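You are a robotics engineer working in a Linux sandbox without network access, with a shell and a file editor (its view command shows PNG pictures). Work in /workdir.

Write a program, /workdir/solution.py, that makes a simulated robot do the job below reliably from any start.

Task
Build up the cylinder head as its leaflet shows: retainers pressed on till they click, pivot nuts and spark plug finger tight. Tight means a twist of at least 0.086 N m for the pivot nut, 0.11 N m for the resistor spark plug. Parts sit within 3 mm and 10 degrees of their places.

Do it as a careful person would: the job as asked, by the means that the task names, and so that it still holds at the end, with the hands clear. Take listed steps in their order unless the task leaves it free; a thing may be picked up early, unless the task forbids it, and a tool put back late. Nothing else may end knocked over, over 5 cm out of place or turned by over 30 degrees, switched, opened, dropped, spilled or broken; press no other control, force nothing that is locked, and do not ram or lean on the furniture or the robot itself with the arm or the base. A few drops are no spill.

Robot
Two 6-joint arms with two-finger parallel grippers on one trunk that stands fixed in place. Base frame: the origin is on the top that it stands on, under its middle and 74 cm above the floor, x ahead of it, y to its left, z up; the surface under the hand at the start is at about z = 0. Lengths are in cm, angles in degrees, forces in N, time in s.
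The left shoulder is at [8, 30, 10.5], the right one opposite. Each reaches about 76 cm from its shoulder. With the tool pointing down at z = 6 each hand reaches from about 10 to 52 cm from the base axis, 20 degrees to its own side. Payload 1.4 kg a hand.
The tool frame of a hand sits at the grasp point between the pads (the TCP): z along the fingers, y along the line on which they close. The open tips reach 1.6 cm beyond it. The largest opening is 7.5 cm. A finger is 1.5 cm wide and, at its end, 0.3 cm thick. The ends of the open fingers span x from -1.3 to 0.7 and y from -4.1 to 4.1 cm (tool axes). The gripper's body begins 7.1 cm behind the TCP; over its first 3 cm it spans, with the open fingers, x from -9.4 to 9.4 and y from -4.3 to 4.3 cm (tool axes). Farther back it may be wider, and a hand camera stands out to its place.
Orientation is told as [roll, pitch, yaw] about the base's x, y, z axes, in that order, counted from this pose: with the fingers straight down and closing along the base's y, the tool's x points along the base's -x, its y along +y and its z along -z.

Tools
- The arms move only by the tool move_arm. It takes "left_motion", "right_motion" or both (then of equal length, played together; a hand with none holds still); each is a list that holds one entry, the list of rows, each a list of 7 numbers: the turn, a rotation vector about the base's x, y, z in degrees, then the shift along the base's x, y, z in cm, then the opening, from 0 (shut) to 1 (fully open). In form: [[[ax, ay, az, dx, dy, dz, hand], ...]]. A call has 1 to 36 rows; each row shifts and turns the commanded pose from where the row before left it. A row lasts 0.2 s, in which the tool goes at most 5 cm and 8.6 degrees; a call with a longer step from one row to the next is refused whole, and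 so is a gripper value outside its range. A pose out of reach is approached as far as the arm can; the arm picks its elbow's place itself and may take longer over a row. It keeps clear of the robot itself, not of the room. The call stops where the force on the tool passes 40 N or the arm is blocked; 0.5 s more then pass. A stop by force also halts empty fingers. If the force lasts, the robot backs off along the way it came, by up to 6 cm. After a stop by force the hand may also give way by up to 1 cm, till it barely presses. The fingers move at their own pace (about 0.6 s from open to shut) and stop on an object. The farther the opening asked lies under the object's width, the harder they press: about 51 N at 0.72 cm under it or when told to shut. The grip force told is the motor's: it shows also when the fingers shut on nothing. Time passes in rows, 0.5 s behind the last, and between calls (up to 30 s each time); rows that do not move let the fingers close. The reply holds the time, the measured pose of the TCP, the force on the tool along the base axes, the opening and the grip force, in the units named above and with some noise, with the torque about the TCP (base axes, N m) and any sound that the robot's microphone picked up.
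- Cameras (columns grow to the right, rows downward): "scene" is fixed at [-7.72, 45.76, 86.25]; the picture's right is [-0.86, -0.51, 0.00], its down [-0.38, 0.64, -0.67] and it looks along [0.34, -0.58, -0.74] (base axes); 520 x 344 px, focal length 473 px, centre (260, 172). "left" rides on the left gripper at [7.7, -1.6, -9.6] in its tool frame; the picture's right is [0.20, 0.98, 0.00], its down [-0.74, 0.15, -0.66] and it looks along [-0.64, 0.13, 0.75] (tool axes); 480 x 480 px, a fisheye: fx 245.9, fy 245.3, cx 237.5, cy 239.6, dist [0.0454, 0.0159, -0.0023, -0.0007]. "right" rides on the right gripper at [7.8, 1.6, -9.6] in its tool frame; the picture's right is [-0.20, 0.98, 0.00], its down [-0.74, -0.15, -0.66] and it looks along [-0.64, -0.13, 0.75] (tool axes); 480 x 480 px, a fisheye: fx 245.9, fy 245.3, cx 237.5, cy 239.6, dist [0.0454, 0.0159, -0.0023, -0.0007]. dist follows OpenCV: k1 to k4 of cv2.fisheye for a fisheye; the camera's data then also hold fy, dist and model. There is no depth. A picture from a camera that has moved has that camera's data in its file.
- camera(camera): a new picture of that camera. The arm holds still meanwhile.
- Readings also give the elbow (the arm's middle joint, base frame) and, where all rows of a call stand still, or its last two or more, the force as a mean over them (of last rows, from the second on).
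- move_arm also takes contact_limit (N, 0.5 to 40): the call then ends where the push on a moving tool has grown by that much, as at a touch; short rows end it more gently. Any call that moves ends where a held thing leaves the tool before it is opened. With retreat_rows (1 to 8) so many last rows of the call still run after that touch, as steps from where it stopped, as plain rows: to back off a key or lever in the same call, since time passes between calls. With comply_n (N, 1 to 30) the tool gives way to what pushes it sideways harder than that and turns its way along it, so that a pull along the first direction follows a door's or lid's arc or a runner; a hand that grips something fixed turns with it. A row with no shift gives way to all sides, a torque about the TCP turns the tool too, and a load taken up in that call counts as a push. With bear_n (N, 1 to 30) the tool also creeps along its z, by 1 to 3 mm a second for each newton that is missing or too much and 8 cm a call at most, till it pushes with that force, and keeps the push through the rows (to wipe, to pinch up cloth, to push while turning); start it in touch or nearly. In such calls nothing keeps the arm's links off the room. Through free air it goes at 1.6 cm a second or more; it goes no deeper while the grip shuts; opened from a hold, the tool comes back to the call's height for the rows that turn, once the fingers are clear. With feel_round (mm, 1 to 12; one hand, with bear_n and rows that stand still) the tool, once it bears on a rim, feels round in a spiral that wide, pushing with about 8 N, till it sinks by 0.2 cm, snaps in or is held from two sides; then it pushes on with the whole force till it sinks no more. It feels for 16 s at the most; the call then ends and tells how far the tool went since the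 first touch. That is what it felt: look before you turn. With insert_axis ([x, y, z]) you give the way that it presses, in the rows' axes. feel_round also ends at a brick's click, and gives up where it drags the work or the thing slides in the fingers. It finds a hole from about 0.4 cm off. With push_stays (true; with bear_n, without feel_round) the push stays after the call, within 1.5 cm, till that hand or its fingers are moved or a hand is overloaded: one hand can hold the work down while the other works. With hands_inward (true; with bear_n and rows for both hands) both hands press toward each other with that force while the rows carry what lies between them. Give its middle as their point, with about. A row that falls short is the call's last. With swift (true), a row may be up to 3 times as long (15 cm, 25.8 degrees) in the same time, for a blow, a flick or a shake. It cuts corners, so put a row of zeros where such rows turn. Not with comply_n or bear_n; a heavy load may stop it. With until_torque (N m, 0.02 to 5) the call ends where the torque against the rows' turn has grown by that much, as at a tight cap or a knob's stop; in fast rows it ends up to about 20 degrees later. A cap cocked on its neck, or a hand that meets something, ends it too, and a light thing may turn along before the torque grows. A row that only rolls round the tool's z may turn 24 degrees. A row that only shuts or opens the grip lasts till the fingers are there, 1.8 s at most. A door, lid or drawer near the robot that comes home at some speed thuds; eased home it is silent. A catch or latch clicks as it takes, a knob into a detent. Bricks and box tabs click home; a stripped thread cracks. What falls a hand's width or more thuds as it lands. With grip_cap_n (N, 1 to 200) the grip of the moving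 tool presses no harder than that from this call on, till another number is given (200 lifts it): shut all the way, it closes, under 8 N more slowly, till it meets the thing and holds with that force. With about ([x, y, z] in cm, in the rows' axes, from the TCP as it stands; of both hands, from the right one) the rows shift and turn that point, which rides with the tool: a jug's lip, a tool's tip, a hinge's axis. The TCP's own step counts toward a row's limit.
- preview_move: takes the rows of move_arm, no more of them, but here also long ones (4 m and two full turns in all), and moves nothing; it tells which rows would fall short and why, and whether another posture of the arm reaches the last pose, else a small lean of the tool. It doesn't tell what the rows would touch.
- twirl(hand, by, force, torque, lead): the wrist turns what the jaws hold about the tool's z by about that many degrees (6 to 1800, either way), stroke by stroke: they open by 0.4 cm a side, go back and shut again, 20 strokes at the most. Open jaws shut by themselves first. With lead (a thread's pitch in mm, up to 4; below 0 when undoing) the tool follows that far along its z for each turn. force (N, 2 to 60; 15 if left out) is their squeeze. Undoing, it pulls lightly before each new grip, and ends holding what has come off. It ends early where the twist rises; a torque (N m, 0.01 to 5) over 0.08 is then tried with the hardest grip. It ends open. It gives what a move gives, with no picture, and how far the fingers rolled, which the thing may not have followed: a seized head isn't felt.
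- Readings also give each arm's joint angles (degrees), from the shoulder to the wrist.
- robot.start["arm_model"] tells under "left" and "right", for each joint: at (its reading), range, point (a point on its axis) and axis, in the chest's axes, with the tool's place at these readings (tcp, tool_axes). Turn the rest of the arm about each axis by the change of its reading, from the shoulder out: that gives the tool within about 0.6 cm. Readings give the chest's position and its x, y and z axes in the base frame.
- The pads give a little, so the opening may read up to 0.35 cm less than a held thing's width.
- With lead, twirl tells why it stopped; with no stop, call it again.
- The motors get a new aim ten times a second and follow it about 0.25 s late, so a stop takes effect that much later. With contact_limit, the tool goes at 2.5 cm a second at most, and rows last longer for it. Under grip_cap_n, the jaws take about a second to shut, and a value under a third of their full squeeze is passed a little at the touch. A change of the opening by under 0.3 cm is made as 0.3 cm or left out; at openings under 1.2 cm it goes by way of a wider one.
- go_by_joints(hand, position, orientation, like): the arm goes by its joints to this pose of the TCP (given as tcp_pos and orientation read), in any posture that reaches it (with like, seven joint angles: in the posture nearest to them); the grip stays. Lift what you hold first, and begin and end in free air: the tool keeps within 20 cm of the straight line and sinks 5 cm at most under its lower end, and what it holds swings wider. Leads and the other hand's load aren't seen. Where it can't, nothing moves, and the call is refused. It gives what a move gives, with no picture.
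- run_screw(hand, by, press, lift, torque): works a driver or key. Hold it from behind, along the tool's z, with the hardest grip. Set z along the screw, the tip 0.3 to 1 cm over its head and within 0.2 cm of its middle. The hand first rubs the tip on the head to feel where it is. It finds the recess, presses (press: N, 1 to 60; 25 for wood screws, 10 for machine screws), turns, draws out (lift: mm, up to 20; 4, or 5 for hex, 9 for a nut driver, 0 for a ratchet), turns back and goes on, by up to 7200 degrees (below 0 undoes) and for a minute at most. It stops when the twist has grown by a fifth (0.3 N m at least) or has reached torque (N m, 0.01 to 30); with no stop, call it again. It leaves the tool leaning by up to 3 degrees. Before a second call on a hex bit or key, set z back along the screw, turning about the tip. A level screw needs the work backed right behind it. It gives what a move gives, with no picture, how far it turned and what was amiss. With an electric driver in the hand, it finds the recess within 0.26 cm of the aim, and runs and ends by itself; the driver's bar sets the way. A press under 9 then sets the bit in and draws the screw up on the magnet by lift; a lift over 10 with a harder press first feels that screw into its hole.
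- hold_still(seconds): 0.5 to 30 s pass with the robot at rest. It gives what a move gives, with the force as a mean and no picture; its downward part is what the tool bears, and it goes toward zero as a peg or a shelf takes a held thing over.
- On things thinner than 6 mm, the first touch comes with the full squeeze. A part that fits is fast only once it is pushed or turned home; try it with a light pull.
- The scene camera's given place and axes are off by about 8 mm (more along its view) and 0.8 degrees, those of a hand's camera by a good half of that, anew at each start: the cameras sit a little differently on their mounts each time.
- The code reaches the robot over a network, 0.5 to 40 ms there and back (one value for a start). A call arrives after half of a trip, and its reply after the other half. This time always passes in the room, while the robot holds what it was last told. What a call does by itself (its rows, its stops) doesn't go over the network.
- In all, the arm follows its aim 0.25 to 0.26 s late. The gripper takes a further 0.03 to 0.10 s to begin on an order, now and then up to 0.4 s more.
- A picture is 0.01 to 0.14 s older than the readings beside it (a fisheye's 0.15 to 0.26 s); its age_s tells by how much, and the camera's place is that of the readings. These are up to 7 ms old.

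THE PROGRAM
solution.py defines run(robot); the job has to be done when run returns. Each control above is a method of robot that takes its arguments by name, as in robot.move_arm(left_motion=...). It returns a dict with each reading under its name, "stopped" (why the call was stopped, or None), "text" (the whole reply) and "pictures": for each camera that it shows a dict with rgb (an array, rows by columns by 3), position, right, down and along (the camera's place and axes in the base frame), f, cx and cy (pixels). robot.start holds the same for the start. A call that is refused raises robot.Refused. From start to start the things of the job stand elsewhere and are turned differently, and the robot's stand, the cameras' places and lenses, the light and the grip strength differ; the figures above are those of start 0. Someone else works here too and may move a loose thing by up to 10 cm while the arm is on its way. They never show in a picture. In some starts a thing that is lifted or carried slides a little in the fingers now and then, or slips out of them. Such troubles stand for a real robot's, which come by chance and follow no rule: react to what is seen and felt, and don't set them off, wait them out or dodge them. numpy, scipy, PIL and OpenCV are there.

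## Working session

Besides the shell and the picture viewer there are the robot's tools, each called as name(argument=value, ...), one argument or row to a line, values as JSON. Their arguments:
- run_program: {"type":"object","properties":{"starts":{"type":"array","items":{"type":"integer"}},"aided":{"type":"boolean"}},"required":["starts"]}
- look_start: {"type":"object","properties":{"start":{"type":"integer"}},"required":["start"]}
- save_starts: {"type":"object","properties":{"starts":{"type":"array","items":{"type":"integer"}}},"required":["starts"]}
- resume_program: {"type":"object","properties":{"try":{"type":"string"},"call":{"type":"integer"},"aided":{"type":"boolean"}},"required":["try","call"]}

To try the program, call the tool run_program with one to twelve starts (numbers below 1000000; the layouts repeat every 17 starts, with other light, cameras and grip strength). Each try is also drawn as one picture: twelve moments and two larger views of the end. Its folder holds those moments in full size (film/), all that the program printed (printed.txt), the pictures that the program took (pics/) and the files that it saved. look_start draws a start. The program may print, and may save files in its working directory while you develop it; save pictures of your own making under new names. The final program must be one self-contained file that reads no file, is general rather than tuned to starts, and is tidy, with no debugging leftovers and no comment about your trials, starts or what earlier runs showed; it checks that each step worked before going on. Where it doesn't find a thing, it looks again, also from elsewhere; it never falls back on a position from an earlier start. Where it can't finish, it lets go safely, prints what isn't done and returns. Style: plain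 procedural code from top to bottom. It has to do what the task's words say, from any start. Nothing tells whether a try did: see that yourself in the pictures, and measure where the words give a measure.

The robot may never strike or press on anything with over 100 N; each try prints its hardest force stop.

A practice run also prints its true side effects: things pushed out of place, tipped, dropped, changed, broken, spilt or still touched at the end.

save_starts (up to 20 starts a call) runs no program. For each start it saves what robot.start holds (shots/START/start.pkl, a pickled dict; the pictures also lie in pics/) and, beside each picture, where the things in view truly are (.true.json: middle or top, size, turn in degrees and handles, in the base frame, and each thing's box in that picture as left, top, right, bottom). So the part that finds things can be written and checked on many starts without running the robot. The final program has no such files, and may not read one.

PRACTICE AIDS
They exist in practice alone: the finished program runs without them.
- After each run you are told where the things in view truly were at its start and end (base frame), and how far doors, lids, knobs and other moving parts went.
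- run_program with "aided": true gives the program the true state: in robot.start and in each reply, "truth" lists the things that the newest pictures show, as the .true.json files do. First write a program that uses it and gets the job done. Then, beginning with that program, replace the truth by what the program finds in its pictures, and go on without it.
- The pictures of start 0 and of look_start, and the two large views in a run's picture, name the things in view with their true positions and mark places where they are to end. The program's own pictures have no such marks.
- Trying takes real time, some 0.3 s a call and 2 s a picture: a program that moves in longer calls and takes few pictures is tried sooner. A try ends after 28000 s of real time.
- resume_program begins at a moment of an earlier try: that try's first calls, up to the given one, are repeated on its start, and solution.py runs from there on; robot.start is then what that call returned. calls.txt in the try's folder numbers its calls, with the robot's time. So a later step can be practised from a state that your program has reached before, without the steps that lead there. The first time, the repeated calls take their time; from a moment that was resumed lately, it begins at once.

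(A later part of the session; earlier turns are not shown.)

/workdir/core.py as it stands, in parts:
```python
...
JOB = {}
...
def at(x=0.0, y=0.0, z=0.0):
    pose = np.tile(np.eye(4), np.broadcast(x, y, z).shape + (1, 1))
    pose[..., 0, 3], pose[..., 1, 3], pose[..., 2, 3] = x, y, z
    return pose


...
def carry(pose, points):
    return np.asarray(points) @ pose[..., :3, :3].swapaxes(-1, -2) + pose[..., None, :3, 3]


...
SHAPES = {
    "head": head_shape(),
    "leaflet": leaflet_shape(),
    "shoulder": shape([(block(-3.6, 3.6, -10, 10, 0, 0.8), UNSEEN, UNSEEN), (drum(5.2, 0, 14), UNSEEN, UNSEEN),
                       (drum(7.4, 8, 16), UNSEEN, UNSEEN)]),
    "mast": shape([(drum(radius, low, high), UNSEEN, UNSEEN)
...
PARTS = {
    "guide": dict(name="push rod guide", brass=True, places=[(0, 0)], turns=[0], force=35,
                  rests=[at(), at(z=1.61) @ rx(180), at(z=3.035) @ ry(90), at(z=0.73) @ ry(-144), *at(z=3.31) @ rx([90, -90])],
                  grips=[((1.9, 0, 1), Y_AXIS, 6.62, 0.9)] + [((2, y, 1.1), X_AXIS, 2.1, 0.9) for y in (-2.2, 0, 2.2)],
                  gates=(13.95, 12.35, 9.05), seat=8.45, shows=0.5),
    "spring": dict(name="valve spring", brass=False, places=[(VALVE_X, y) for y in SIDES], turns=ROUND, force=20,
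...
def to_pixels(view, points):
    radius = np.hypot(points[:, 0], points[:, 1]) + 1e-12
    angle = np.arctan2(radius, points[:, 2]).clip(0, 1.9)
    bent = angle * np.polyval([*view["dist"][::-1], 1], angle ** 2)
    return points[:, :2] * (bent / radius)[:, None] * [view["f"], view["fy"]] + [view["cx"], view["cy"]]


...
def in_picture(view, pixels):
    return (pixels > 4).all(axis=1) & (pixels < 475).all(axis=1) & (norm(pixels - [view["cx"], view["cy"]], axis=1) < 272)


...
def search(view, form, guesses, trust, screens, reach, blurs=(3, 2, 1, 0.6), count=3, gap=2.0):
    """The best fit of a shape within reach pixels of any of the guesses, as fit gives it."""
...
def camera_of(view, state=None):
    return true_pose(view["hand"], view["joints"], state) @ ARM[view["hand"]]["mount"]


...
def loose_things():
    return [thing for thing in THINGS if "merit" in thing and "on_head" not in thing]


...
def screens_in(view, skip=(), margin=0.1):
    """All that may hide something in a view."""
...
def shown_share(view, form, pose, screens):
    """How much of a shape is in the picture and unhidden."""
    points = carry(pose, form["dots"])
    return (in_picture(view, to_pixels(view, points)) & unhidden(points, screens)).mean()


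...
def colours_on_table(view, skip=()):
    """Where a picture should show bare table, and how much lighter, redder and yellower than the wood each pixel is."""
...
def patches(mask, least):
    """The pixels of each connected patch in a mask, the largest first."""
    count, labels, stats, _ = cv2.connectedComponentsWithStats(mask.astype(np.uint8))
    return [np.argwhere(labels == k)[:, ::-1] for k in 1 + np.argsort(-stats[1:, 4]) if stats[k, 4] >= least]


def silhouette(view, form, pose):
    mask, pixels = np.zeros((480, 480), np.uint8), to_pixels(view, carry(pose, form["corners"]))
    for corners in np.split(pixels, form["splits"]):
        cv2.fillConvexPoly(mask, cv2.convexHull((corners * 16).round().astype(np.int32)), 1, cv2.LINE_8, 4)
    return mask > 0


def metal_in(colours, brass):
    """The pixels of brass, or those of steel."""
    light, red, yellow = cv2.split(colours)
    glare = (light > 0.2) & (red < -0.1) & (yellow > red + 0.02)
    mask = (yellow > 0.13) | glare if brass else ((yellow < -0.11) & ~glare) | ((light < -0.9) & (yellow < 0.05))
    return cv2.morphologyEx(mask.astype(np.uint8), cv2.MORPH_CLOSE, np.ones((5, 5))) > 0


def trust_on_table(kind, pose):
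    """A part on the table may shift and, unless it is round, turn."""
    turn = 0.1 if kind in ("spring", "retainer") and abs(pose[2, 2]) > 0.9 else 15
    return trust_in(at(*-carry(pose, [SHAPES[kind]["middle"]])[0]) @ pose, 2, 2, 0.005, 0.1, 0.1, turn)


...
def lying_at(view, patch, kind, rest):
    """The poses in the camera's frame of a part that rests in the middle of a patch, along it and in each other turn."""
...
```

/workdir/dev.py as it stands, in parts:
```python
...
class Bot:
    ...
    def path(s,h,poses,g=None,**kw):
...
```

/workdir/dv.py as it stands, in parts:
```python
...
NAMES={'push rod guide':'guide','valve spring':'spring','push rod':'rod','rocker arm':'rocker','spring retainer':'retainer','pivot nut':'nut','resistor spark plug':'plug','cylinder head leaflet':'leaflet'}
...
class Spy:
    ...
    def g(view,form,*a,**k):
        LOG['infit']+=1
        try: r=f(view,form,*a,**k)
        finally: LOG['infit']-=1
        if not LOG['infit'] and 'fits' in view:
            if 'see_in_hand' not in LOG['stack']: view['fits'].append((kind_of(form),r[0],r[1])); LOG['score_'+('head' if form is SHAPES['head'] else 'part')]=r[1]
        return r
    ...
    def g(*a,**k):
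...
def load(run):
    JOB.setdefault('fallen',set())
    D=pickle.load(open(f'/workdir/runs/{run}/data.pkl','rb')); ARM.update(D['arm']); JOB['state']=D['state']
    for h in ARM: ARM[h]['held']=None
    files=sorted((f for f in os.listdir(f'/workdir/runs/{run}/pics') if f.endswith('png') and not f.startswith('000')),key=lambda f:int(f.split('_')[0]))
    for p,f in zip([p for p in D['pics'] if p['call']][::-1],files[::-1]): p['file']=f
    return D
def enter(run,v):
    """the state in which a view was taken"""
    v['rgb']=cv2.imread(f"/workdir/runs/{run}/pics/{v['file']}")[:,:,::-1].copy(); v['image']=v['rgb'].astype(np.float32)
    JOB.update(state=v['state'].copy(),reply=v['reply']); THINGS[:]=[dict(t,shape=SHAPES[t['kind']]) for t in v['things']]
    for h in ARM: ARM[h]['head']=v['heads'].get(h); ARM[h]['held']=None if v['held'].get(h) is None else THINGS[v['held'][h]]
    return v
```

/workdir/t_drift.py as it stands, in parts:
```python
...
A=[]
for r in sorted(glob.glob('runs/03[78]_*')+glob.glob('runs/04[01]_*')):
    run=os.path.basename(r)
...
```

```bash
cd /workdir && cat src/h_fit.py
```

```text
# ---------------------------------------------------------------- fitting parts on the head

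def watch(hand, thing, across, drops):
    """Sets a hand's camera to look at a part on or over the head, across the line of sight of a hand's camera.

    The other arm may then sink by each of the drops.
    """
    target = np.maximum(place_of(thing)[:3, 3] - [0, 0, 1], [-np.inf, -np.inf, DECK + 1])
    sight, room = unit(target - (tool_now(across) @ ARM[across]["mount"])[:3, 3]), room_for(hand, drops=drops)
    postures = viewpoints(hand, target, 17, 30, 10000, (0, 65))
    rays = target - (true_pose(hand, postures) @ ARM[hand]["mount"])[:, :3, 3]
    merits = norm(np.cross(sight, unit(rays)), axis=1) ** 2 / norm(rays, axis=1) * (abs(unit(rays)[:, 2] + 0.5) < 0.25)
    offers = []
    for merit, posture in sorted(zip(merits, postures), key=lambda offer: -offer[0]):
        if merit > 0 and len(offers) < 30 and gap_at(hand, posture, room, FULL_OPENING) > 2:
            view = view_from(hand, posture)
            back, screens = inv(camera_of(view)), screens_in(view, [thing, *things_of("head")])
            shares = [shown_share(view, seen["shape"], back @ place_of(seen), screens) for seen in (thing, *things_of("head"))]
            offers.append((merit * shares[0] * shares[1], posture))
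    for _, posture in sorted(offers, key=lambda offer: -offer[0])[:4]:
        if travel(hand, true_pose(hand, posture), FULL_OPENING) and see_head(look(hand), learn=True):
            return True
    return False


def look_at_head(hand, watched, thing):
    """A view by a hand, and the further views that fit takes: that of the other hand if it watches."""
    own = look(hand)
    see_head(own)
    if not watched:
        return own, []
    side = look(other_than(hand))
    link = inv(camera_of(side)) @ ARM[side["hand"]]["head"] @ inv(ARM[hand]["head"]) @ camera_of(own)
    return own, [(side, link, screens_in(side, [thing]))]


def locate(hand, watched):
    """The held part's pose on the head, as the cameras show it."""
    see_in_hand(*look_at_head(hand, watched, ARM[hand]["held"]))
    return held_on_head(hand)


def see_seated(hand, thing, watched):
    """The share of its edges that a part shows at its place on the head; zero if it is off that place."""
    own, others = look_at_head(hand, watched, thing)
    seat, form = inv(camera_of(own)) @ ARM[hand]["head"] @ thing["on_head"], thing.get("detail", thing["shape"])
    pose, score, _ = fit(own, form, seat, within(0.15, 0.15, 0.3, 3, 3, 10), screens_in(own, [thing]), (3, 2, 1, 0.6), gap=1.5, others=others)
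    offset = to_step(inv(seat) @ pose)
    return score * (norm(offset[:2]) < 0.6 and -0.7 < offset[2] < 0.35)


def seated(hand, thing, watched, likely):
    """Whether a part is at its place on the head, as seen from here or from elsewhere. An unlikely one has to show well twice."""
    scores = [0, see_seated(hand, thing, watched)]
    for attempt in range(4):
        if (max(scores) if likely else sorted(scores)[-2] - 0.05) > PARTS[thing["kind"]]["shows"]:
            return True
        park(other_than(hand))
        if attempt < 3 and watch(hand, thing, hand, (0,)):
            scores.append(see_seated(hand, thing, False))
    return False


def held_on_head(hand):
    return inv(ARM[hand]["head"]) @ place_of(ARM[hand]["held"])


def tool_for(hand, seat, height):
    """The tool's pose that has the held part straight over its seat at a height."""
    return ARM[hand]["head"] @ at(z=height - seat[2, 3]) @ seat @ inv(ARM[hand]["held"]["in_hand"])


def align(hand, seat, height, watched):
    """Brings the held part straight over its seat at a height."""
    for attempt in range(6):
        seen = locate(hand, watched)
        if attempt and norm((seen - seat)[:2, 3]) < 0.06 + 0.015 * attempt and abs(seen[2, 3] - height) < 0.3 and norm(seen[:2, 2]) < 0.03:
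            return
        if holds(hand):
            settle(hand, tool_for(hand, seat, height), ARM[hand]["held"]["in_hand"][:3, 3], 0.07)


def wiggle(hand, seat, radius, lift):
    """Moves the held part to and fro across its seat's axis, in turning directions, while it sinks slowly from so far above."""
    tool, heights = tool_now(hand), np.arange(lift, -1, -0.012)
    shift = ARM[hand]["head"][:3, :2] @ (seat - held_on_head(hand))[:2, 3]
    strokes = np.arange(len(heights))[::-1] / 6
    follow(hand, joints_for(hand, at(*shift) @ at(*radius * np.sin(np.pi * strokes) * [np.cos(0.6 * strokes), np.sin(0.6 * strokes)], heights) @ tool))


def pass_gates(hand, seat, watched):
    """Lowers the aligned part past each height at which it may catch, wiggling it where it does. True once it is down."""
    part = PARTS[ARM[hand]["held"]["kind"]]
    for gate in part["gates"]:
        if not lower(hand, max(held_on_head(hand)[2, 3] - gate + 0.9, 0)):
            return False
        for radius, lift in ((0.5 * ("tight" in part), -0.3), (0.6, 0.7), (0.85, 0.7)):
            if radius:
                wiggle(hand, seat, radius, lift)
            seen = locate(hand, watched)
            if not holds(hand) or norm((seen - seat)[:2, 3]) > 0.6 or norm(seen[:2, 2]) > 0.2:
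                return False
            if seen[2, 3] < gate - (0.45 if "tight" in part and radius < 0.8 else 0.28):
                break
        else:
            return False
    return True


def choose_seat(hand, place):
    """The pose on the head in which a hand best fits the part that it holds, or None if it reaches none."""
    thing, room = ARM[hand]["held"], room_for(hand, drops=())
    part, seats = PARTS[thing["kind"]], seats_at(thing["kind"], place)
    tools, rises = head_pose() @ seats @ inv(thing["in_hand"]), (0, part["gates"][0] - part["seat"] + 1.5)
    costs = [cost + min(crowding(hand, tool, rises, room, opening_for(thing["width"])), 50) if cost < np.inf else cost
             for cost, tool in zip(strain(hand, tools, rises), tools)]
    return seats[np.argmin(costs)] if min(costs) < np.inf else None


def insert(hand, seat):
    """Lowers the held part onto its seat and lets it go. False if it doesn't get there: it is then lifted off again, or lost."""
    arm, thing = ARM[hand], ARM[hand]["held"]
    hover, arm["head"] = PARTS[thing["kind"]]["gates"][0] + 0.55, head_pose()
    way = hover + 1 - seat[2, 3]
    park(other_than(hand))
    if not travel(hand, tool_for(hand, seat, hover + 1)) or not holds(hand):
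        return False
    see_head(look(hand), learn=True)
    watched = watch(other_than(hand), thing, hand, (-3, 0, way / 2, way))
    if watched and "length" not in PARTS[thing["kind"]] and see_flipped(*look_at_head(hand, watched, thing)):
        empty_hand(hand)
        return False
    for _ in range(3):
        align(hand, seat, hover, watched)
        down = holds(hand) and pass_gates(hand, seat, watched)
        if holds(hand) and not down:
            slide(hand, at(z=hover + 1 - held_on_head(hand)[2, 3]) @ tool_now(hand), 0.5)
        if down or not holds(hand):
            rising = max(hover - held_on_head(hand)[2, 3], 2.5)
            thing["on_head"] = at(z=-2.8) @ seat if thing["kind"] == "rod" else seat
            let_go(hand, rising)
            if seated(hand, thing, watched, down):
                return True
            lose(thing, middle_of(thing), fallen=True)
            break
        if strain(hand, tool_for(hand, seat, seat[2, 3]), (0, way)) == np.inf:
            break
    return False


def pressing_turns(hand, place):
    """The turns of the tool over a retainer, the point of the fingertips that presses in each, and what each costs."""
    turns = downward(*np.mgrid[0:360:15, 10:31:5].reshape(2, -1))
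    tip, room = np.array([0.6, 0, 1.46]), room_for(hand, drops=())
    room = cKDTree(room.data[norm(carry(inv(head_pose()), room.data)[:, :2] - place, axis=1) > 1.3])
    tools = head_pose() @ at(*place, 11.6) @ turns @ at(*-tip)
    costs = [cost + crowding(hand, tool, (0, 3), room, 1.15) + 0.005 * norm(to_step(inv(tool_now(hand)) @ tool)[3:]) if cost < np.inf else cost
             for cost, tool in zip(strain(hand, tools, (0, 4)), tools)]
    return turns, tip, np.array(costs)


def bear_down(hand, point):
    """Pushes straight down with a point of the tool, ever harder, till something clicks, and eases off. True if it clicked."""
    arm, joints, clicks = ARM[hand], joints_now(hand), JOB["clicks"]
    start = read_joints(hand, arm["command"])
    lever = carry(read_pose(hand, joints + 0.01 * np.eye(6)), [point])[:, 0, 2] - carry(read_pose(hand, joints), [point])[0, 2]
    for force in (5, 10, 15, 20, 25, 30, 34, 38):
        command = read_pose(hand, start - force * np.degrees(lever) / STIFFNESS)
        if not send(hand, between(arm["command"], command, 4), [arm["grip"]] * 4) or JOB["clicks"] > clicks:
            break
    send(hand, between(arm["command"], read_pose(hand, start), 8), [arm["grip"]] * 8)
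    return JOB["clicks"] > clicks


def press(hand, place):
    """Presses a retainer home with the fingertips on both sides of the valve's stem. True once it clicks."""
    turns, tip, costs = pressing_turns(hand, place)
    ARM[hand]["head"] = head_pose()

    def tips_at(height):
        return ARM[hand]["head"] @ at(*place, height) @ turn @ at(*-tip)

    for _ in range(6):
        turn = turns[costs.argmin()]
        costs += 0.5 * (norm(turns - turn, axis=(1, 2)) < 0.7)
        park(other_than(hand))
        if costs.min() < np.inf and travel(hand, tips_at(14.5), 1.15):
            slide(hand, tips_at(13))
            see_head(look(hand))
            clicked = settle(hand, tips_at(13), tip, 0.06) < 0.3 and lower(hand, 1.2) and bear_down(hand, tip)
            slide(hand, tips_at(15.5))
            if clicked:
                return True
    return False


def turning_pose(thing, yaw, lean, height=0.0):
    """The tool's pose on the head that has the pads so high above the hexagon of a nut or the plug."""
    return at(*thing["on_head"][:3, 3]) @ at(z=PARTS[thing["kind"]]["hexagon"] + height) @ downward(yaw, lean) @ at(z=-1.15)


def clearing_height(thing):
    """How high above its hexagon the pads are clear of a part."""
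    return thing["shape"]["corners"][:, 2].max() - PARTS[thing["kind"]]["hexagon"] + 1.5


def choose_turn(hand, thing):
    """The cost, the lean, and the yaws from which and by which a hand can best turn a hexagon, stroke by stroke."""
    yaws, drop = np.arange(180, -180, -10), thing["on_head"][2, 3] - PARTS[thing["kind"]]["tight"]
    opening, room, offers = opening_for(thing["width"]), room_for(hand, [thing], drops=()), []
    for lean in range(5, 41, 5):
        tools = head_pose() @ turning_pose(thing, yaws, lean, -drop)
        costs = np.array([cost + crowding(hand, tool, (0, drop), room, opening) if cost < np.inf else cost
                          for cost, tool in zip(strain(hand, tools, (0, drop + clearing_height(thing))), tools)])
        for first, span in product(range(len(yaws)), (60, 120)):
            offers.append((np.roll(costs, -first)[:span // 10 + 1].max() + 2 * (span < 120), lean, yaws[first], span))
    return min(offers)


def screw(hand, thing, lean, first, span):
    """Turns a nut or the plug till it twice in a row resists more than its twist. True once it does."""
    arm, part, opening = ARM[hand], PARTS[thing["kind"]], opening_for(thing["width"])

    def tool_at(yaw, height):
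        return arm["head"] @ turning_pose(thing, yaw, lean, height)

    clear, arm["head"] = clearing_height(thing), head_pose()
    park(other_than(hand))
    if not travel(hand, tool_at(first, clear), opening):
        return False
    see_head(look(hand), learn=True)
    settle(hand, tool_at(first, 0.95))
    lower(hand, 1)
    resisted = tight = False
    for _ in range(11 * 360 // span):
        set_grip(hand, 0, 3, grip_cap_n=part["force"])
        if width_now(hand) < 0.7 * thing["width"]:
            break
        turns = np.linspace(0, span, 19)[1:]
        follow(hand, joints_for(hand, tool_at(first - turns, -0.35)), until_torque=part["twist"])
        turned = to_step(tool_at(first, 0) @ inv(tool_now(hand)))[5]
        tight, resisted = resisted and bool(JOB["reply"]["stopped"]) and turned < 85, bool(JOB["reply"]["stopped"])
        thing["on_head"] = at(z=max(-PITCH * turned / 360, part["tight"] - thing["on_head"][2, 3])) @ thing["on_head"]
        set_grip(hand, opening, 1)
        if tight:
            break
        follow(hand, joints_for(hand, tool_at(first - np.linspace(turned, 0, int(abs(turned) / 7.5) + 2)[1:], -0.05)))
    set_grip(hand, opening, 1)
    rise(hand, clear)
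    return tight


def tighten(thing):
    """Screws a nut or the plug down, in another way each time that fails. True once it is tight and seen to be down."""
    for _ in range(5):
        cost, lean, first, span, hand = min((*choose_turn(hand, thing), hand) for hand in HANDS)
        if cost == np.inf:
            return False
        if screw(hand, thing, lean, first, span):
            thing["on_head"] = at(z=PARTS[thing["kind"]]["tight"] - thing["on_head"][2, 3]) @ thing["on_head"]
            if seated(hand, thing, False, True):
                return True
        shun(hand, head_pose() @ turning_pose(thing, first - span / 2, lean))
    return False


def fasten(hand, thing, place):
    """Presses a seated retainer home or screws a nut or the plug down. Other parts just rest."""
    if thing["kind"] == "retainer":
        return press(hand, place) or press(other_than(hand), place)
    return "tight" not in PARTS[thing["kind"]] or tighten(thing)


def fit_part(kind, place):
    """One step of the leaflet. True once it is done."""
    for hand in HANDS:
        ARM[hand]["shunned"] = []
    for attempt in range(10):
        hand = fetch(kind, place)
        if hand is None:
            return False
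        thing, seat = ARM[hand]["held"], choose_seat(hand, place)
        if seat is not None and insert(hand, seat):
            if fasten(hand, thing, place):
                return True
            if seated(hand, thing, False, False):
                return False
            lose(thing, middle_of(thing), fallen=True)
        elif seat is not None and holds(hand):
            shun(hand, head_pose() @ seat @ inv(thing["in_hand"]))
        if attempt % 2 or seat is None or not holds(hand):
            empty_hand(hand)
    return False


def find_all():
    """Finds the head, the stand and the loose parts. False if the head or the stand isn't found."""
    views = find_head()
    if not views or not find_stand(views):
        return False
    survey(PARTS, head_pose()[:3, 3], views)
    return True


def run(robot):
    steps = [(kind, place) for kind, part in PARTS.items() for place in part["places"]]
    begin(robot)
    if find_all():
        while steps and fit_part(*steps[0]):
            steps.pop(0)
    for hand in HANDS:
        empty_hand(hand)
        park(hand)
    if steps:
        print("Not done:", ", ".join(PARTS[kind]["name"] for kind, _ in steps))
```

```bash
cd /workdir && ./build.sh && cat t_plan.py && cat t_lost.py && cat x_right.py && cat lg.sh && cat t_odd.sh && cat t_insp.py
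```

```text
from dv import *
for s in map(int,sys.argv[1:]):
    offline(s); print('start',s,JOB['state'][36:],len(THINGS)); core.choose_move=choose_move
    for kind,place in STEPS:
        th=[t for t in things_of(kind) if 'on_head' not in t]
        if not th: print('  missing',kind); continue
        th=th[0]; out=[];t0=time.time(); p0=th['pose'][:2,3].round()
        for n in range(4):
            m=choose_move(th,place)
            if m[1] is None: out.append('NONE'); break
            out.append(f"{m[0]:.1f} {m[1]} "+descr_move(m,th,place).split('] ')[1])
            if m[3] is None: break
            th['pose']=m[3]
        th['on_head']=seats_at(kind,place)[0]@at(z=-2.8*(kind=='rod'))
        if len(out)>1 or 'NONE' in out or float(out[0].split()[0])>2.5 or time.time()-t0>3: print('  ',kind,p0,out,round(time.time()-t0,1))
"""what scan makes of the patch at a true place: RUN from to kind x y"""
from dv import *
run,a,b,kind=sys.argv[1],int(sys.argv[2]),int(sys.argv[3]),sys.argv[4]; c=np.array([float(sys.argv[5]),float(sys.argv[6]),.5]); D=load(run); tiles=[]; JOB['fallen']={kind}; R=int(sys.argv[7]) if len(sys.argv)>7 else 90
for p in D['pics']:
    if a<=p['call']<=b and len(tiles)<12:
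        v=enter(run,dict(p)); cam=camera_of(v); px=to_pixels(v,carry(inv(cam),[c])); d=norm(c-cam[:3,3])
        if not in_picture(v,px)[0] or d>36 or not unhidden(carry(inv(cam),[c]),screens_in(v,loose_things()))[0]: continue
        bare,col=colours_on_table(v,loose_things()); br=PARTS[kind]['brass']; metal=metal_in(col,br)
        P=[(norm(q-px,axis=1).min(),q) for q in patches(metal&bare,12)]; msg='nopatch'
        if P:
            e,q=min(P,key=lambda x:x[0]); m,k,pose=core.recognise(v,q,metal,bare,br,True); msg=f'off {e:.0f}px n {len(q)} {m:.2f} {k}'+(f' tilt {np.degrees(np.arccos(pose[2,2].clip(-1,1))):.0f}' if k else '')
        print(p['call'],f'd {d:.0f} steep {(cam[2,3]-.8)/d:.2f}',msg)
        im=v['rgb'].copy(); im2=im.copy(); im2[metal&bare]=(255,0,255); im2[~bare]//=2
        tiles+=[cv2.resize(cv2.getRectSubPix(x,(2*R,2*R),tuple(map(float,px[0]))),(200,200)) for x in(im,im2)]
while len(tiles)%6: tiles.append(tiles[0]*0)
cv2.imwrite('v/a.png',np.vstack([np.hstack(tiles[i:i+6]) for i in range(0,len(tiles),6)])[:,:,::-1])
"""practice experiment: let parts fall, fetch them again, and check how they are held"""
from x_drop import *
trace('inspect',lambda r,t:f"tilt {np.degrees(np.arccos(t['pose'][2,2].clip(-1,1))):.0f} {middle_of(t)} {trt(t)}")
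_cm=C.choose_move
def cm(thing,place):
    if thing.get('skip'): return np.inf,None,None,None
    r=_cm(thing,place); return (min(r[0],1e9),*r[1:])
C.choose_move=cm
def go(robot):
    C.begin(Spy(robot))
    if not C.find_all(): return
    LOG['keep']=0
    rng=np.random.default_rng(int(abs(robot.start['left_tcp_pos'][0])*1000))
    for kind in list(rng.permutation(['retainer','rocker','guide','nut','spring','retainer','rocker','rod']))*2:
        kind=str(kind); place=PARTS[kind]['places'][0]
        for n in range(4):
            for h in HANDS: ARM[h]['shunned']=[]
            c0=LOG['calls']; hand=C.fetch(kind,place)
            if hand is None: say('RESULT',kind,n,'NOT FETCHED',LOG['calls']-c0); break
            thing=ARM[hand]['held']; seat=choose_seat(hand,place); ARM[hand]['head']=head_pose(); C.park(other_than(hand))
            if seat is not None and C.travel(hand,tool_for(hand,seat,PARTS[kind]['gates'][0]+1.6)):
                look(hand); say('RESULT',kind,n,'calls',LOG['calls']-c0,holds(hand),trt(thing))
            else: say('RESULT',kind,n,'no seat')
            for t in things_of(kind):
                if t is not thing and 'hole' not in t: t.update(skip=True,merit=3)
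                elif t is not thing: t['skip']=True
            if not holds(hand) or n==3 or (n and (kind in('rod','spring') or LOG['calls']-c0>60)): C.empty_hand(hand); break
            toss(hand,thing,rng)
        for t in THINGS: t.pop('skip',None)
        for h in HANDS: C.empty_hand(h)
        if LOG['calls']>1200: break
def run(robot): guarded(lambda:go(robot))
#!/bin/bash
# lg.sh RUN from to
awk -v a=$2 -v b=$3 '{n=substr($1,2)+0} /^\[/ && n>=a && n<=b' runs/$1/log.txt | sed -E 's/ +/ /g; s/locate (left|right) (True|False) -> //; s/F \[[^]]*\] //; s/; the commanded pose is now the measured one//' | cut -c1-${4:-150}
#!/bin/bash
for f in runs/$1/log.txt; do echo "# $f"; awk '/^===/{s=$3" "$4} /-> False|out of reach|REFUSED|thud|left the tool|passed its|blocked|Error|survey \(/{ if ($0 !~ /see_head|travel .* 7.50|screw.*stopped/) print s" "$0}' $f | sed -E 's/ +/ /g; s/hand out of reach, approached as far as the arm can: row [0-9]+ //; s/; the commanded pose is now the measured one//' | cut -c1-${2:-120}; done
from dv import *
O=pickle.load(open('fall2.pkl','rb')); from collections import defaultdict
G=defaultdict(list)
for (run,call,k,t),R in O[::3]:
    D=load(run); v=enter(run,dict(next(p for p in D['pics'] if p['call']==call)))
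    th=min(loose_things(),key=lambda x:norm(middle_of(x)[:2]-t['centre'][:2]))
    if th['kind']!=k: continue
    f=core.weigh_rests(v,th)
    if f:
        b=max(f,key=lambda a:a[0]); tilt=round(np.degrees(np.arccos(b[1][2,2].clip(-1,1)))); G[k,t['tilt']].append(tilt)
for k,x in sorted(G.items()): print(k,x)
```

```bash
cd /workdir && export OMP_NUM_THREADS=1 && (timeout 560 python3 t_plan.py 0 1 2 3 4 5 6 7 8 > p1.txt 2>&1 & timeout 560 python3 t_plan.py 9 10 11 12 13 14 15 16 > p2.txt 2>&1; wait); grep -c NONE p1.txt p2.txt; grep -E "NONE|missing|start" p1.txt p2.txt | cut -c1-140
```

```text
p1.txt:0
p2.txt:0
p1.txt:start 0 [32. -4.  0.] 18
p1.txt:start 1 [37. 16.  0.] 18
p1.txt:start 2 [37.  6.  0.] 18
p1.txt:start 3 [27. -9.  0.] 18
p1.txt:start 4 [37. -4.  0.] 18
p1.txt:start 5 [37. -4.  0.] 18
p1.txt:start 6 [37.  6.  0.] 18
p1.txt:start 7 [37. 16.  0.] 18
p1.txt:start 8 [37. -4.  0.] 18
p2.txt:start 9 [37. -4.  0.] 18
p2.txt:start 10 [37.  6.  0.] 18
p2.txt:start 11 [32.  1.  0.] 18
p2.txt:start 12 [ 37.   -14.05   0.  ] 18
p2.txt:start 13 [27.  6.  0.] 18
p2.txt:start 14 [37. -4.  0.] 17
p2.txt:  missing rocker
p2.txt:start 15 [37. 16.  0.] 18
p2.txt:start 16 [37.  1.  0.] 18
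```

```bash
cd /workdir && export OMP_NUM_THREADS=1 && rm -f v/a.png && python3 t_lost.py 041_start79 1011 1400 spring 23.8 -12.3 60
```

```text
1011 d 27 steep 0.83 off 61px n 361 0.77 plug tilt 90
1016 d 24 steep 0.84 off 1px n 607 1.32 spring tilt 0
1018 d 24 steep 0.82 off 2px n 751 1.25 spring tilt 90
1022 d 25 steep 0.82 off 2px n 412 0.00 None
1030 d 23 steep 0.93 off 0px n 722 1.17 spring tilt 0
1041 d 27 steep 0.89 off 2px n 635 1.27 spring tilt 90
```

View /workdir/v/a.png

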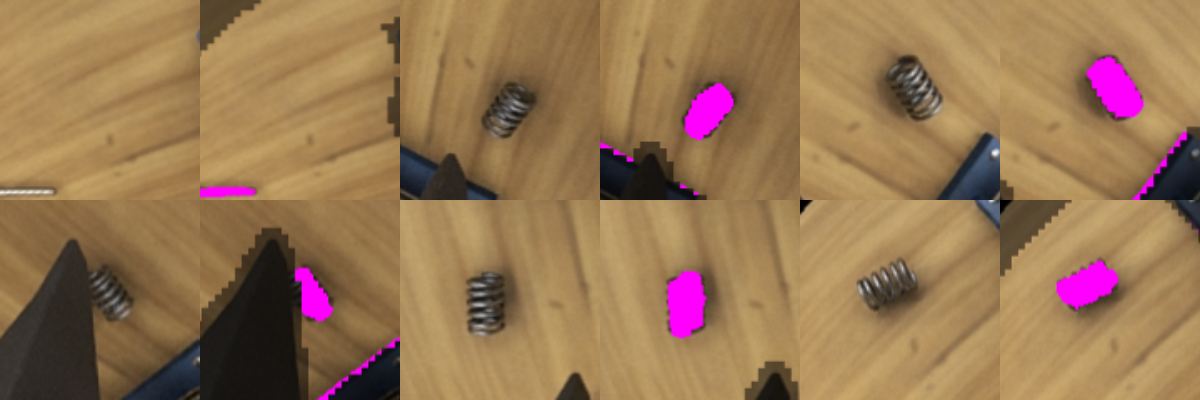

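```bash
cd /workdir && export OMP_NUM_THREADS=1 && cat > t_sp6.py <<'E'
from dv import *
import glob
out=[]
for run in sorted(os.path.basename(r) for r in glob.glob('runs/04[01]_*'))[int(sys.argv[1])::2]:
    try: D=load(run)
    except Exception as e: print(run,e); continue
    cnt={}
    for p in D['pics']:
        if 'file' not in p or not p.get('truth') or not p['heads']: continue
        for t in p['truth']:
            if NAMES.get(t['name'])!='spring' or t['centre'][2]>2: continue
            c=np.array(t['centre']); key=(tuple(c.round()),t['tilt']>45)
            if cnt.get(key,0)>=(12 if t['tilt']>45 else 3): continue
            JOB['state']=p['state']; cam=camera_of(p); d=norm(c-cam[:3,3])
            if d>30 or (cam[2,3]-.8)/d<.65: continue
            v=enter(run,dict(p)); px=to_pixels(v,carry(inv(cam),[c])); screens=screens_in(v,loose_things())
            if not in_picture(v,px)[0] or shown_share(v,SHAPES['spring'],inv(cam)@at(*c[:2]),screens_in(v,loose_things(),.8))<.99: continue
            bare,col=colours_on_table(v,loose_things()); metal=metal_in(col,False)
            P=[(norm(q-px,axis=1).min(),q) for q in patches(metal&bare,12)]
            if not P: continue
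            e,q=min(P,key=lambda x:x[0])
            if e>8: continue
            cnt[key]=cnt.get(key,0)+1; row=[]
            form=SHAPES['spring']
            for rest in PARTS['spring']['rests']:
                trust=trust_on_table('spring',rest); g=lying_at(v,q,'spring',rest)
                pose,score,_=search(v,form,g,trust,screens,6,count=4,gap=1.5)
                def ov(pose):
                    drawn=silhouette(v,form,pose); around=cv2.dilate(drawn.astype(np.uint8),np.ones((11,11)))>0; around[q[:,1],q[:,0]]=True
                    return (drawn&metal&bare).sum()/(((drawn|metal&around)&bare).sum()+1)
                fits=[(*search(v,coil,[pose],trust,screens,10,(1.5,1,.6),2),coil) for coil in map(coil_shape,range(0,360,30))]
                p2,s2,_,_=max(fits,key=lambda r:r[1])
                row+=[score,ov(pose),s2,ov(p2),ov(g[0])]
            print(run[-2:],p['call'],f"tilt {t['tilt']:3.0f} d {d:.0f}",np.array(row),flush=True)
E
(timeout 500 python3 t_sp6.py 0 > p1.txt 2>&1 & timeout 500 python3 t_sp6.py 1 > p2.txt 2>&1; wait); cat p1.txt p2.txt | wc -l;  cat p1.txt p2.txt | grep -v "tilt   0" | head -60; cat p1.txt p2.txt | grep "tilt   0" | head -40
```

```text
134
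77 189 tilt  90 d 26 [0.53 0.73 0.52 0.73 0.75 0.59 0.73 0.68 0.73 0.74]
77 234 tilt  90 d 27 [0.36 0.39 0.38 0.44 0.44 0.53 0.67 0.67 0.66 0.67]
79 1016 tilt  90 d 24 [0.58 0.74 0.49 0.74 0.75 0.53 0.69 0.65 0.69 0.7 ]
79 1018 tilt  90 d 23 [0.43 0.55 0.48 0.54 0.69 0.53 0.72 0.64 0.71 0.72]
79 1030 tilt  90 d 23 [0.49 0.68 0.45 0.57 0.69 0.44 0.68 0.62 0.74 0.73]
79 1041 tilt  90 d 26 [0.36 0.5  0.47 0.56 0.55 0.53 0.74 0.66 0.72 0.72]
79 1046 tilt  90 d 20 [0.5  0.71 0.52 0.67 0.72 0.43 0.69 0.69 0.69 0.7 ]
79 1049 tilt  90 d 25 [0.36 0.48 0.4  0.52 0.53 0.49 0.68 0.54 0.52 0.68]
79 1060 tilt  90 d 21 [0.54 0.7  0.55 0.69 0.73 0.49 0.73 0.69 0.73 0.73]
79 1080 tilt  90 d 23 [0.38 0.42 0.4  0.43 0.46 0.53 0.65 0.67 0.68 0.67]
79 1104 tilt  90 d 27 [0.32 0.38 0.38 0.47 0.48 0.53 0.68 0.63 0.72 0.72]
79 1122 tilt  90 d 23 [0.48 0.63 0.47 0.68 0.7  0.51 0.72 0.65 0.71 0.72]
79 1139 tilt  90 d 26 [0.39 0.38 0.43 0.5  0.5  0.55 0.72 0.67 0.63 0.7 ]
79 1143 tilt  90 d 27 [0.48 0.68 0.49 0.57 0.71 0.5  0.68 0.65 0.69 0.68]
69 10 tilt   0 d 28 [0.52 0.88 0.56 0.86 0.91 0.5  0.85 0.46 0.84 0.9 ]
69 12 tilt   0 d 30 [0.57 0.82 0.67 0.84 0.85 0.71 0.88 0.56 0.77 0.9 ]
69 14 tilt   0 d 28 [0.69 0.88 0.56 0.85 0.86 0.39 0.6  0.36 0.59 0.64]
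69 29 tilt   0 d 27 [0.63 0.93 0.66 0.93 0.96 0.73 0.92 0.6  0.86 0.94]
69 145 tilt   0 d 27 [0.48 0.85 0.48 0.89 0.92 0.54 0.81 0.43 0.84 0.86]
69 189 tilt   0 d 17 [0.47 0.87 0.57 0.88 0.9  0.43 0.84 0.47 0.8  0.87]
72 16 tilt   0 d 29 [0.54 0.88 0.56 0.87 0.93 0.47 0.65 0.34 0.7  0.72]
72 20 tilt   0 d 24 [0.45 0.85 0.61 0.91 0.91 0.41 0.78 0.53 0.73 0.79]
72 44 tilt   0 d 24 [0.6  0.83 0.66 0.86 0.88 0.67 0.84 0.61 0.84 0.88]
72 100 tilt   0 d 19 [0.48 0.87 0.55 0.86 0.87 0.39 0.67 0.37 0.67 0.71]
72 110 tilt   0 d 24 [0.55 0.82 0.67 0.86 0.9  0.51 0.81 0.56 0.82 0.88]
72 124 tilt   0 d 23 [0.5  0.84 0.58 0.85 0.9  0.52 0.73 0.48 0.78 0.79]
74 18 tilt   0 d 27 [0.6  0.81 0.56 0.64 0.82 0.37 0.61 0.32 0.63 0.63]
74 49 tilt   0 d 19 [0.51 0.87 0.67 0.81 0.87 0.28 0.59 0.24 0.56 0.62]
74 66 tilt   0 d 27 [0.55 0.84 0.51 0.82 0.86 0.59 0.8  0.46 0.81 0.84]
74 96 tilt   0 d 23 [0.52 0.83 0.49 0.85 0.87 0.46 0.73 0.46 0.77 0.78]
74 128 tilt   0 d 23 [0.46 0.85 0.48 0.82 0.85 0.41 0.67 0.32 0.67 0.69]
74 135 tilt   0 d 17 [0.44 0.89 0.53 0.75 0.78 0.48 0.81 0.51 0.66 0.66]
76 37 tilt   0 d 28 [0.52 0.89 0.51 0.8  0.91 0.44 0.63 0.33 0.69 0.7 ]
76 42 tilt   0 d 25 [0.66 0.81 0.73 0.81 0.84 0.56 0.74 0.64 0.79 0.81]
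76 58 tilt   0 d 22 [0.5  0.82 0.56 0.78 0.85 0.44 0.64 0.43 0.69 0.7 ]
76 61 tilt   0 d 16 [0.49 0.84 0.56 0.75 0.9  0.46 0.84 0.52 0.78 0.88]
76 63 tilt   0 d 15 [0.44 0.84 0.59 0.88 0.89 0.45 0.84 0.48 0.81 0.88]
76 79 tilt   0 d 25 [0.56 0.83 0.57 0.84 0.88 0.5  0.77 0.47 0.8  0.82]
76 81 tilt   0 d 29 [0.49 0.84 0.56 0.88 0.89 0.47 0.81 0.52 0.68 0.86]
76 90 tilt   0 d 15 [0.48 0.85 0.61 0.89 0.9  0.61 0.89 0.6  0.88 0.92]
76 102 tilt   0 d 16 [0.55 0.85 0.57 0.76 0.9  0.55 0.86 0.55 0.8  0.9 ]
76 133 tilt   0 d 18 [0.52 0.79 0.63 0.81 0.82 0.47 0.73 0.52 0.75 0.75]
76 297 tilt   0 d 23 [0.58 0.79 0.59 0.79 0.85 0.58 0.71 0.59 0.79 0.8 ]
76 523 tilt   0 d 26 [0.59 0.83 0.65 0.81 0.87 0.56 0.76 0.6  0.8  0.82]
76 1128 tilt   0 d 22 [0.52 0.86 0.53 0.88 0.9  0.5  0.7  0.38 0.76 0.78]
76 1131 tilt   0 d 27 [0.68 0.82 0.72 0.83 0.88 0.75 0.85 0.74 0.85 0.92]
76 1166 tilt   0 d 21 [0.57 0.82 0.66 0.83 0.88 0.47 0.74 0.55 0.79 0.8 ]
76 1169 tilt   0 d 22 [0.59 0.83 0.61 0.8  0.86 0.45 0.64 0.44 0.63 0.68]
76 1173 tilt   0 d 25 [0.51 0.86 0.69 0.89 0.9  0.59 0.8  0.57 0.82 0.85]
78 16 tilt   0 d 24 [0.47 0.85 0.54 0.86 0.92 0.58 0.83 0.55 0.83 0.89]
78 35 tilt   0 d 22 [0.43 0.83 0.54 0.86 0.9  0.46 0.76 0.47 0.76 0.81]
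78 42 tilt   0 d 21 [0.41 0.82 0.41 0.82 0.9  0.39 0.77 0.32 0.78 0.81]
78 48 tilt   0 d 28 [0.44 0.82 0.49 0.82 0.89 0.54 0.85 0.47 0.84 0.91]
78 58 tilt   0 d 21 [0.39 0.85 0.41 0.84 0.91 0.5  0.75 0.32 0.78 0.81]
```

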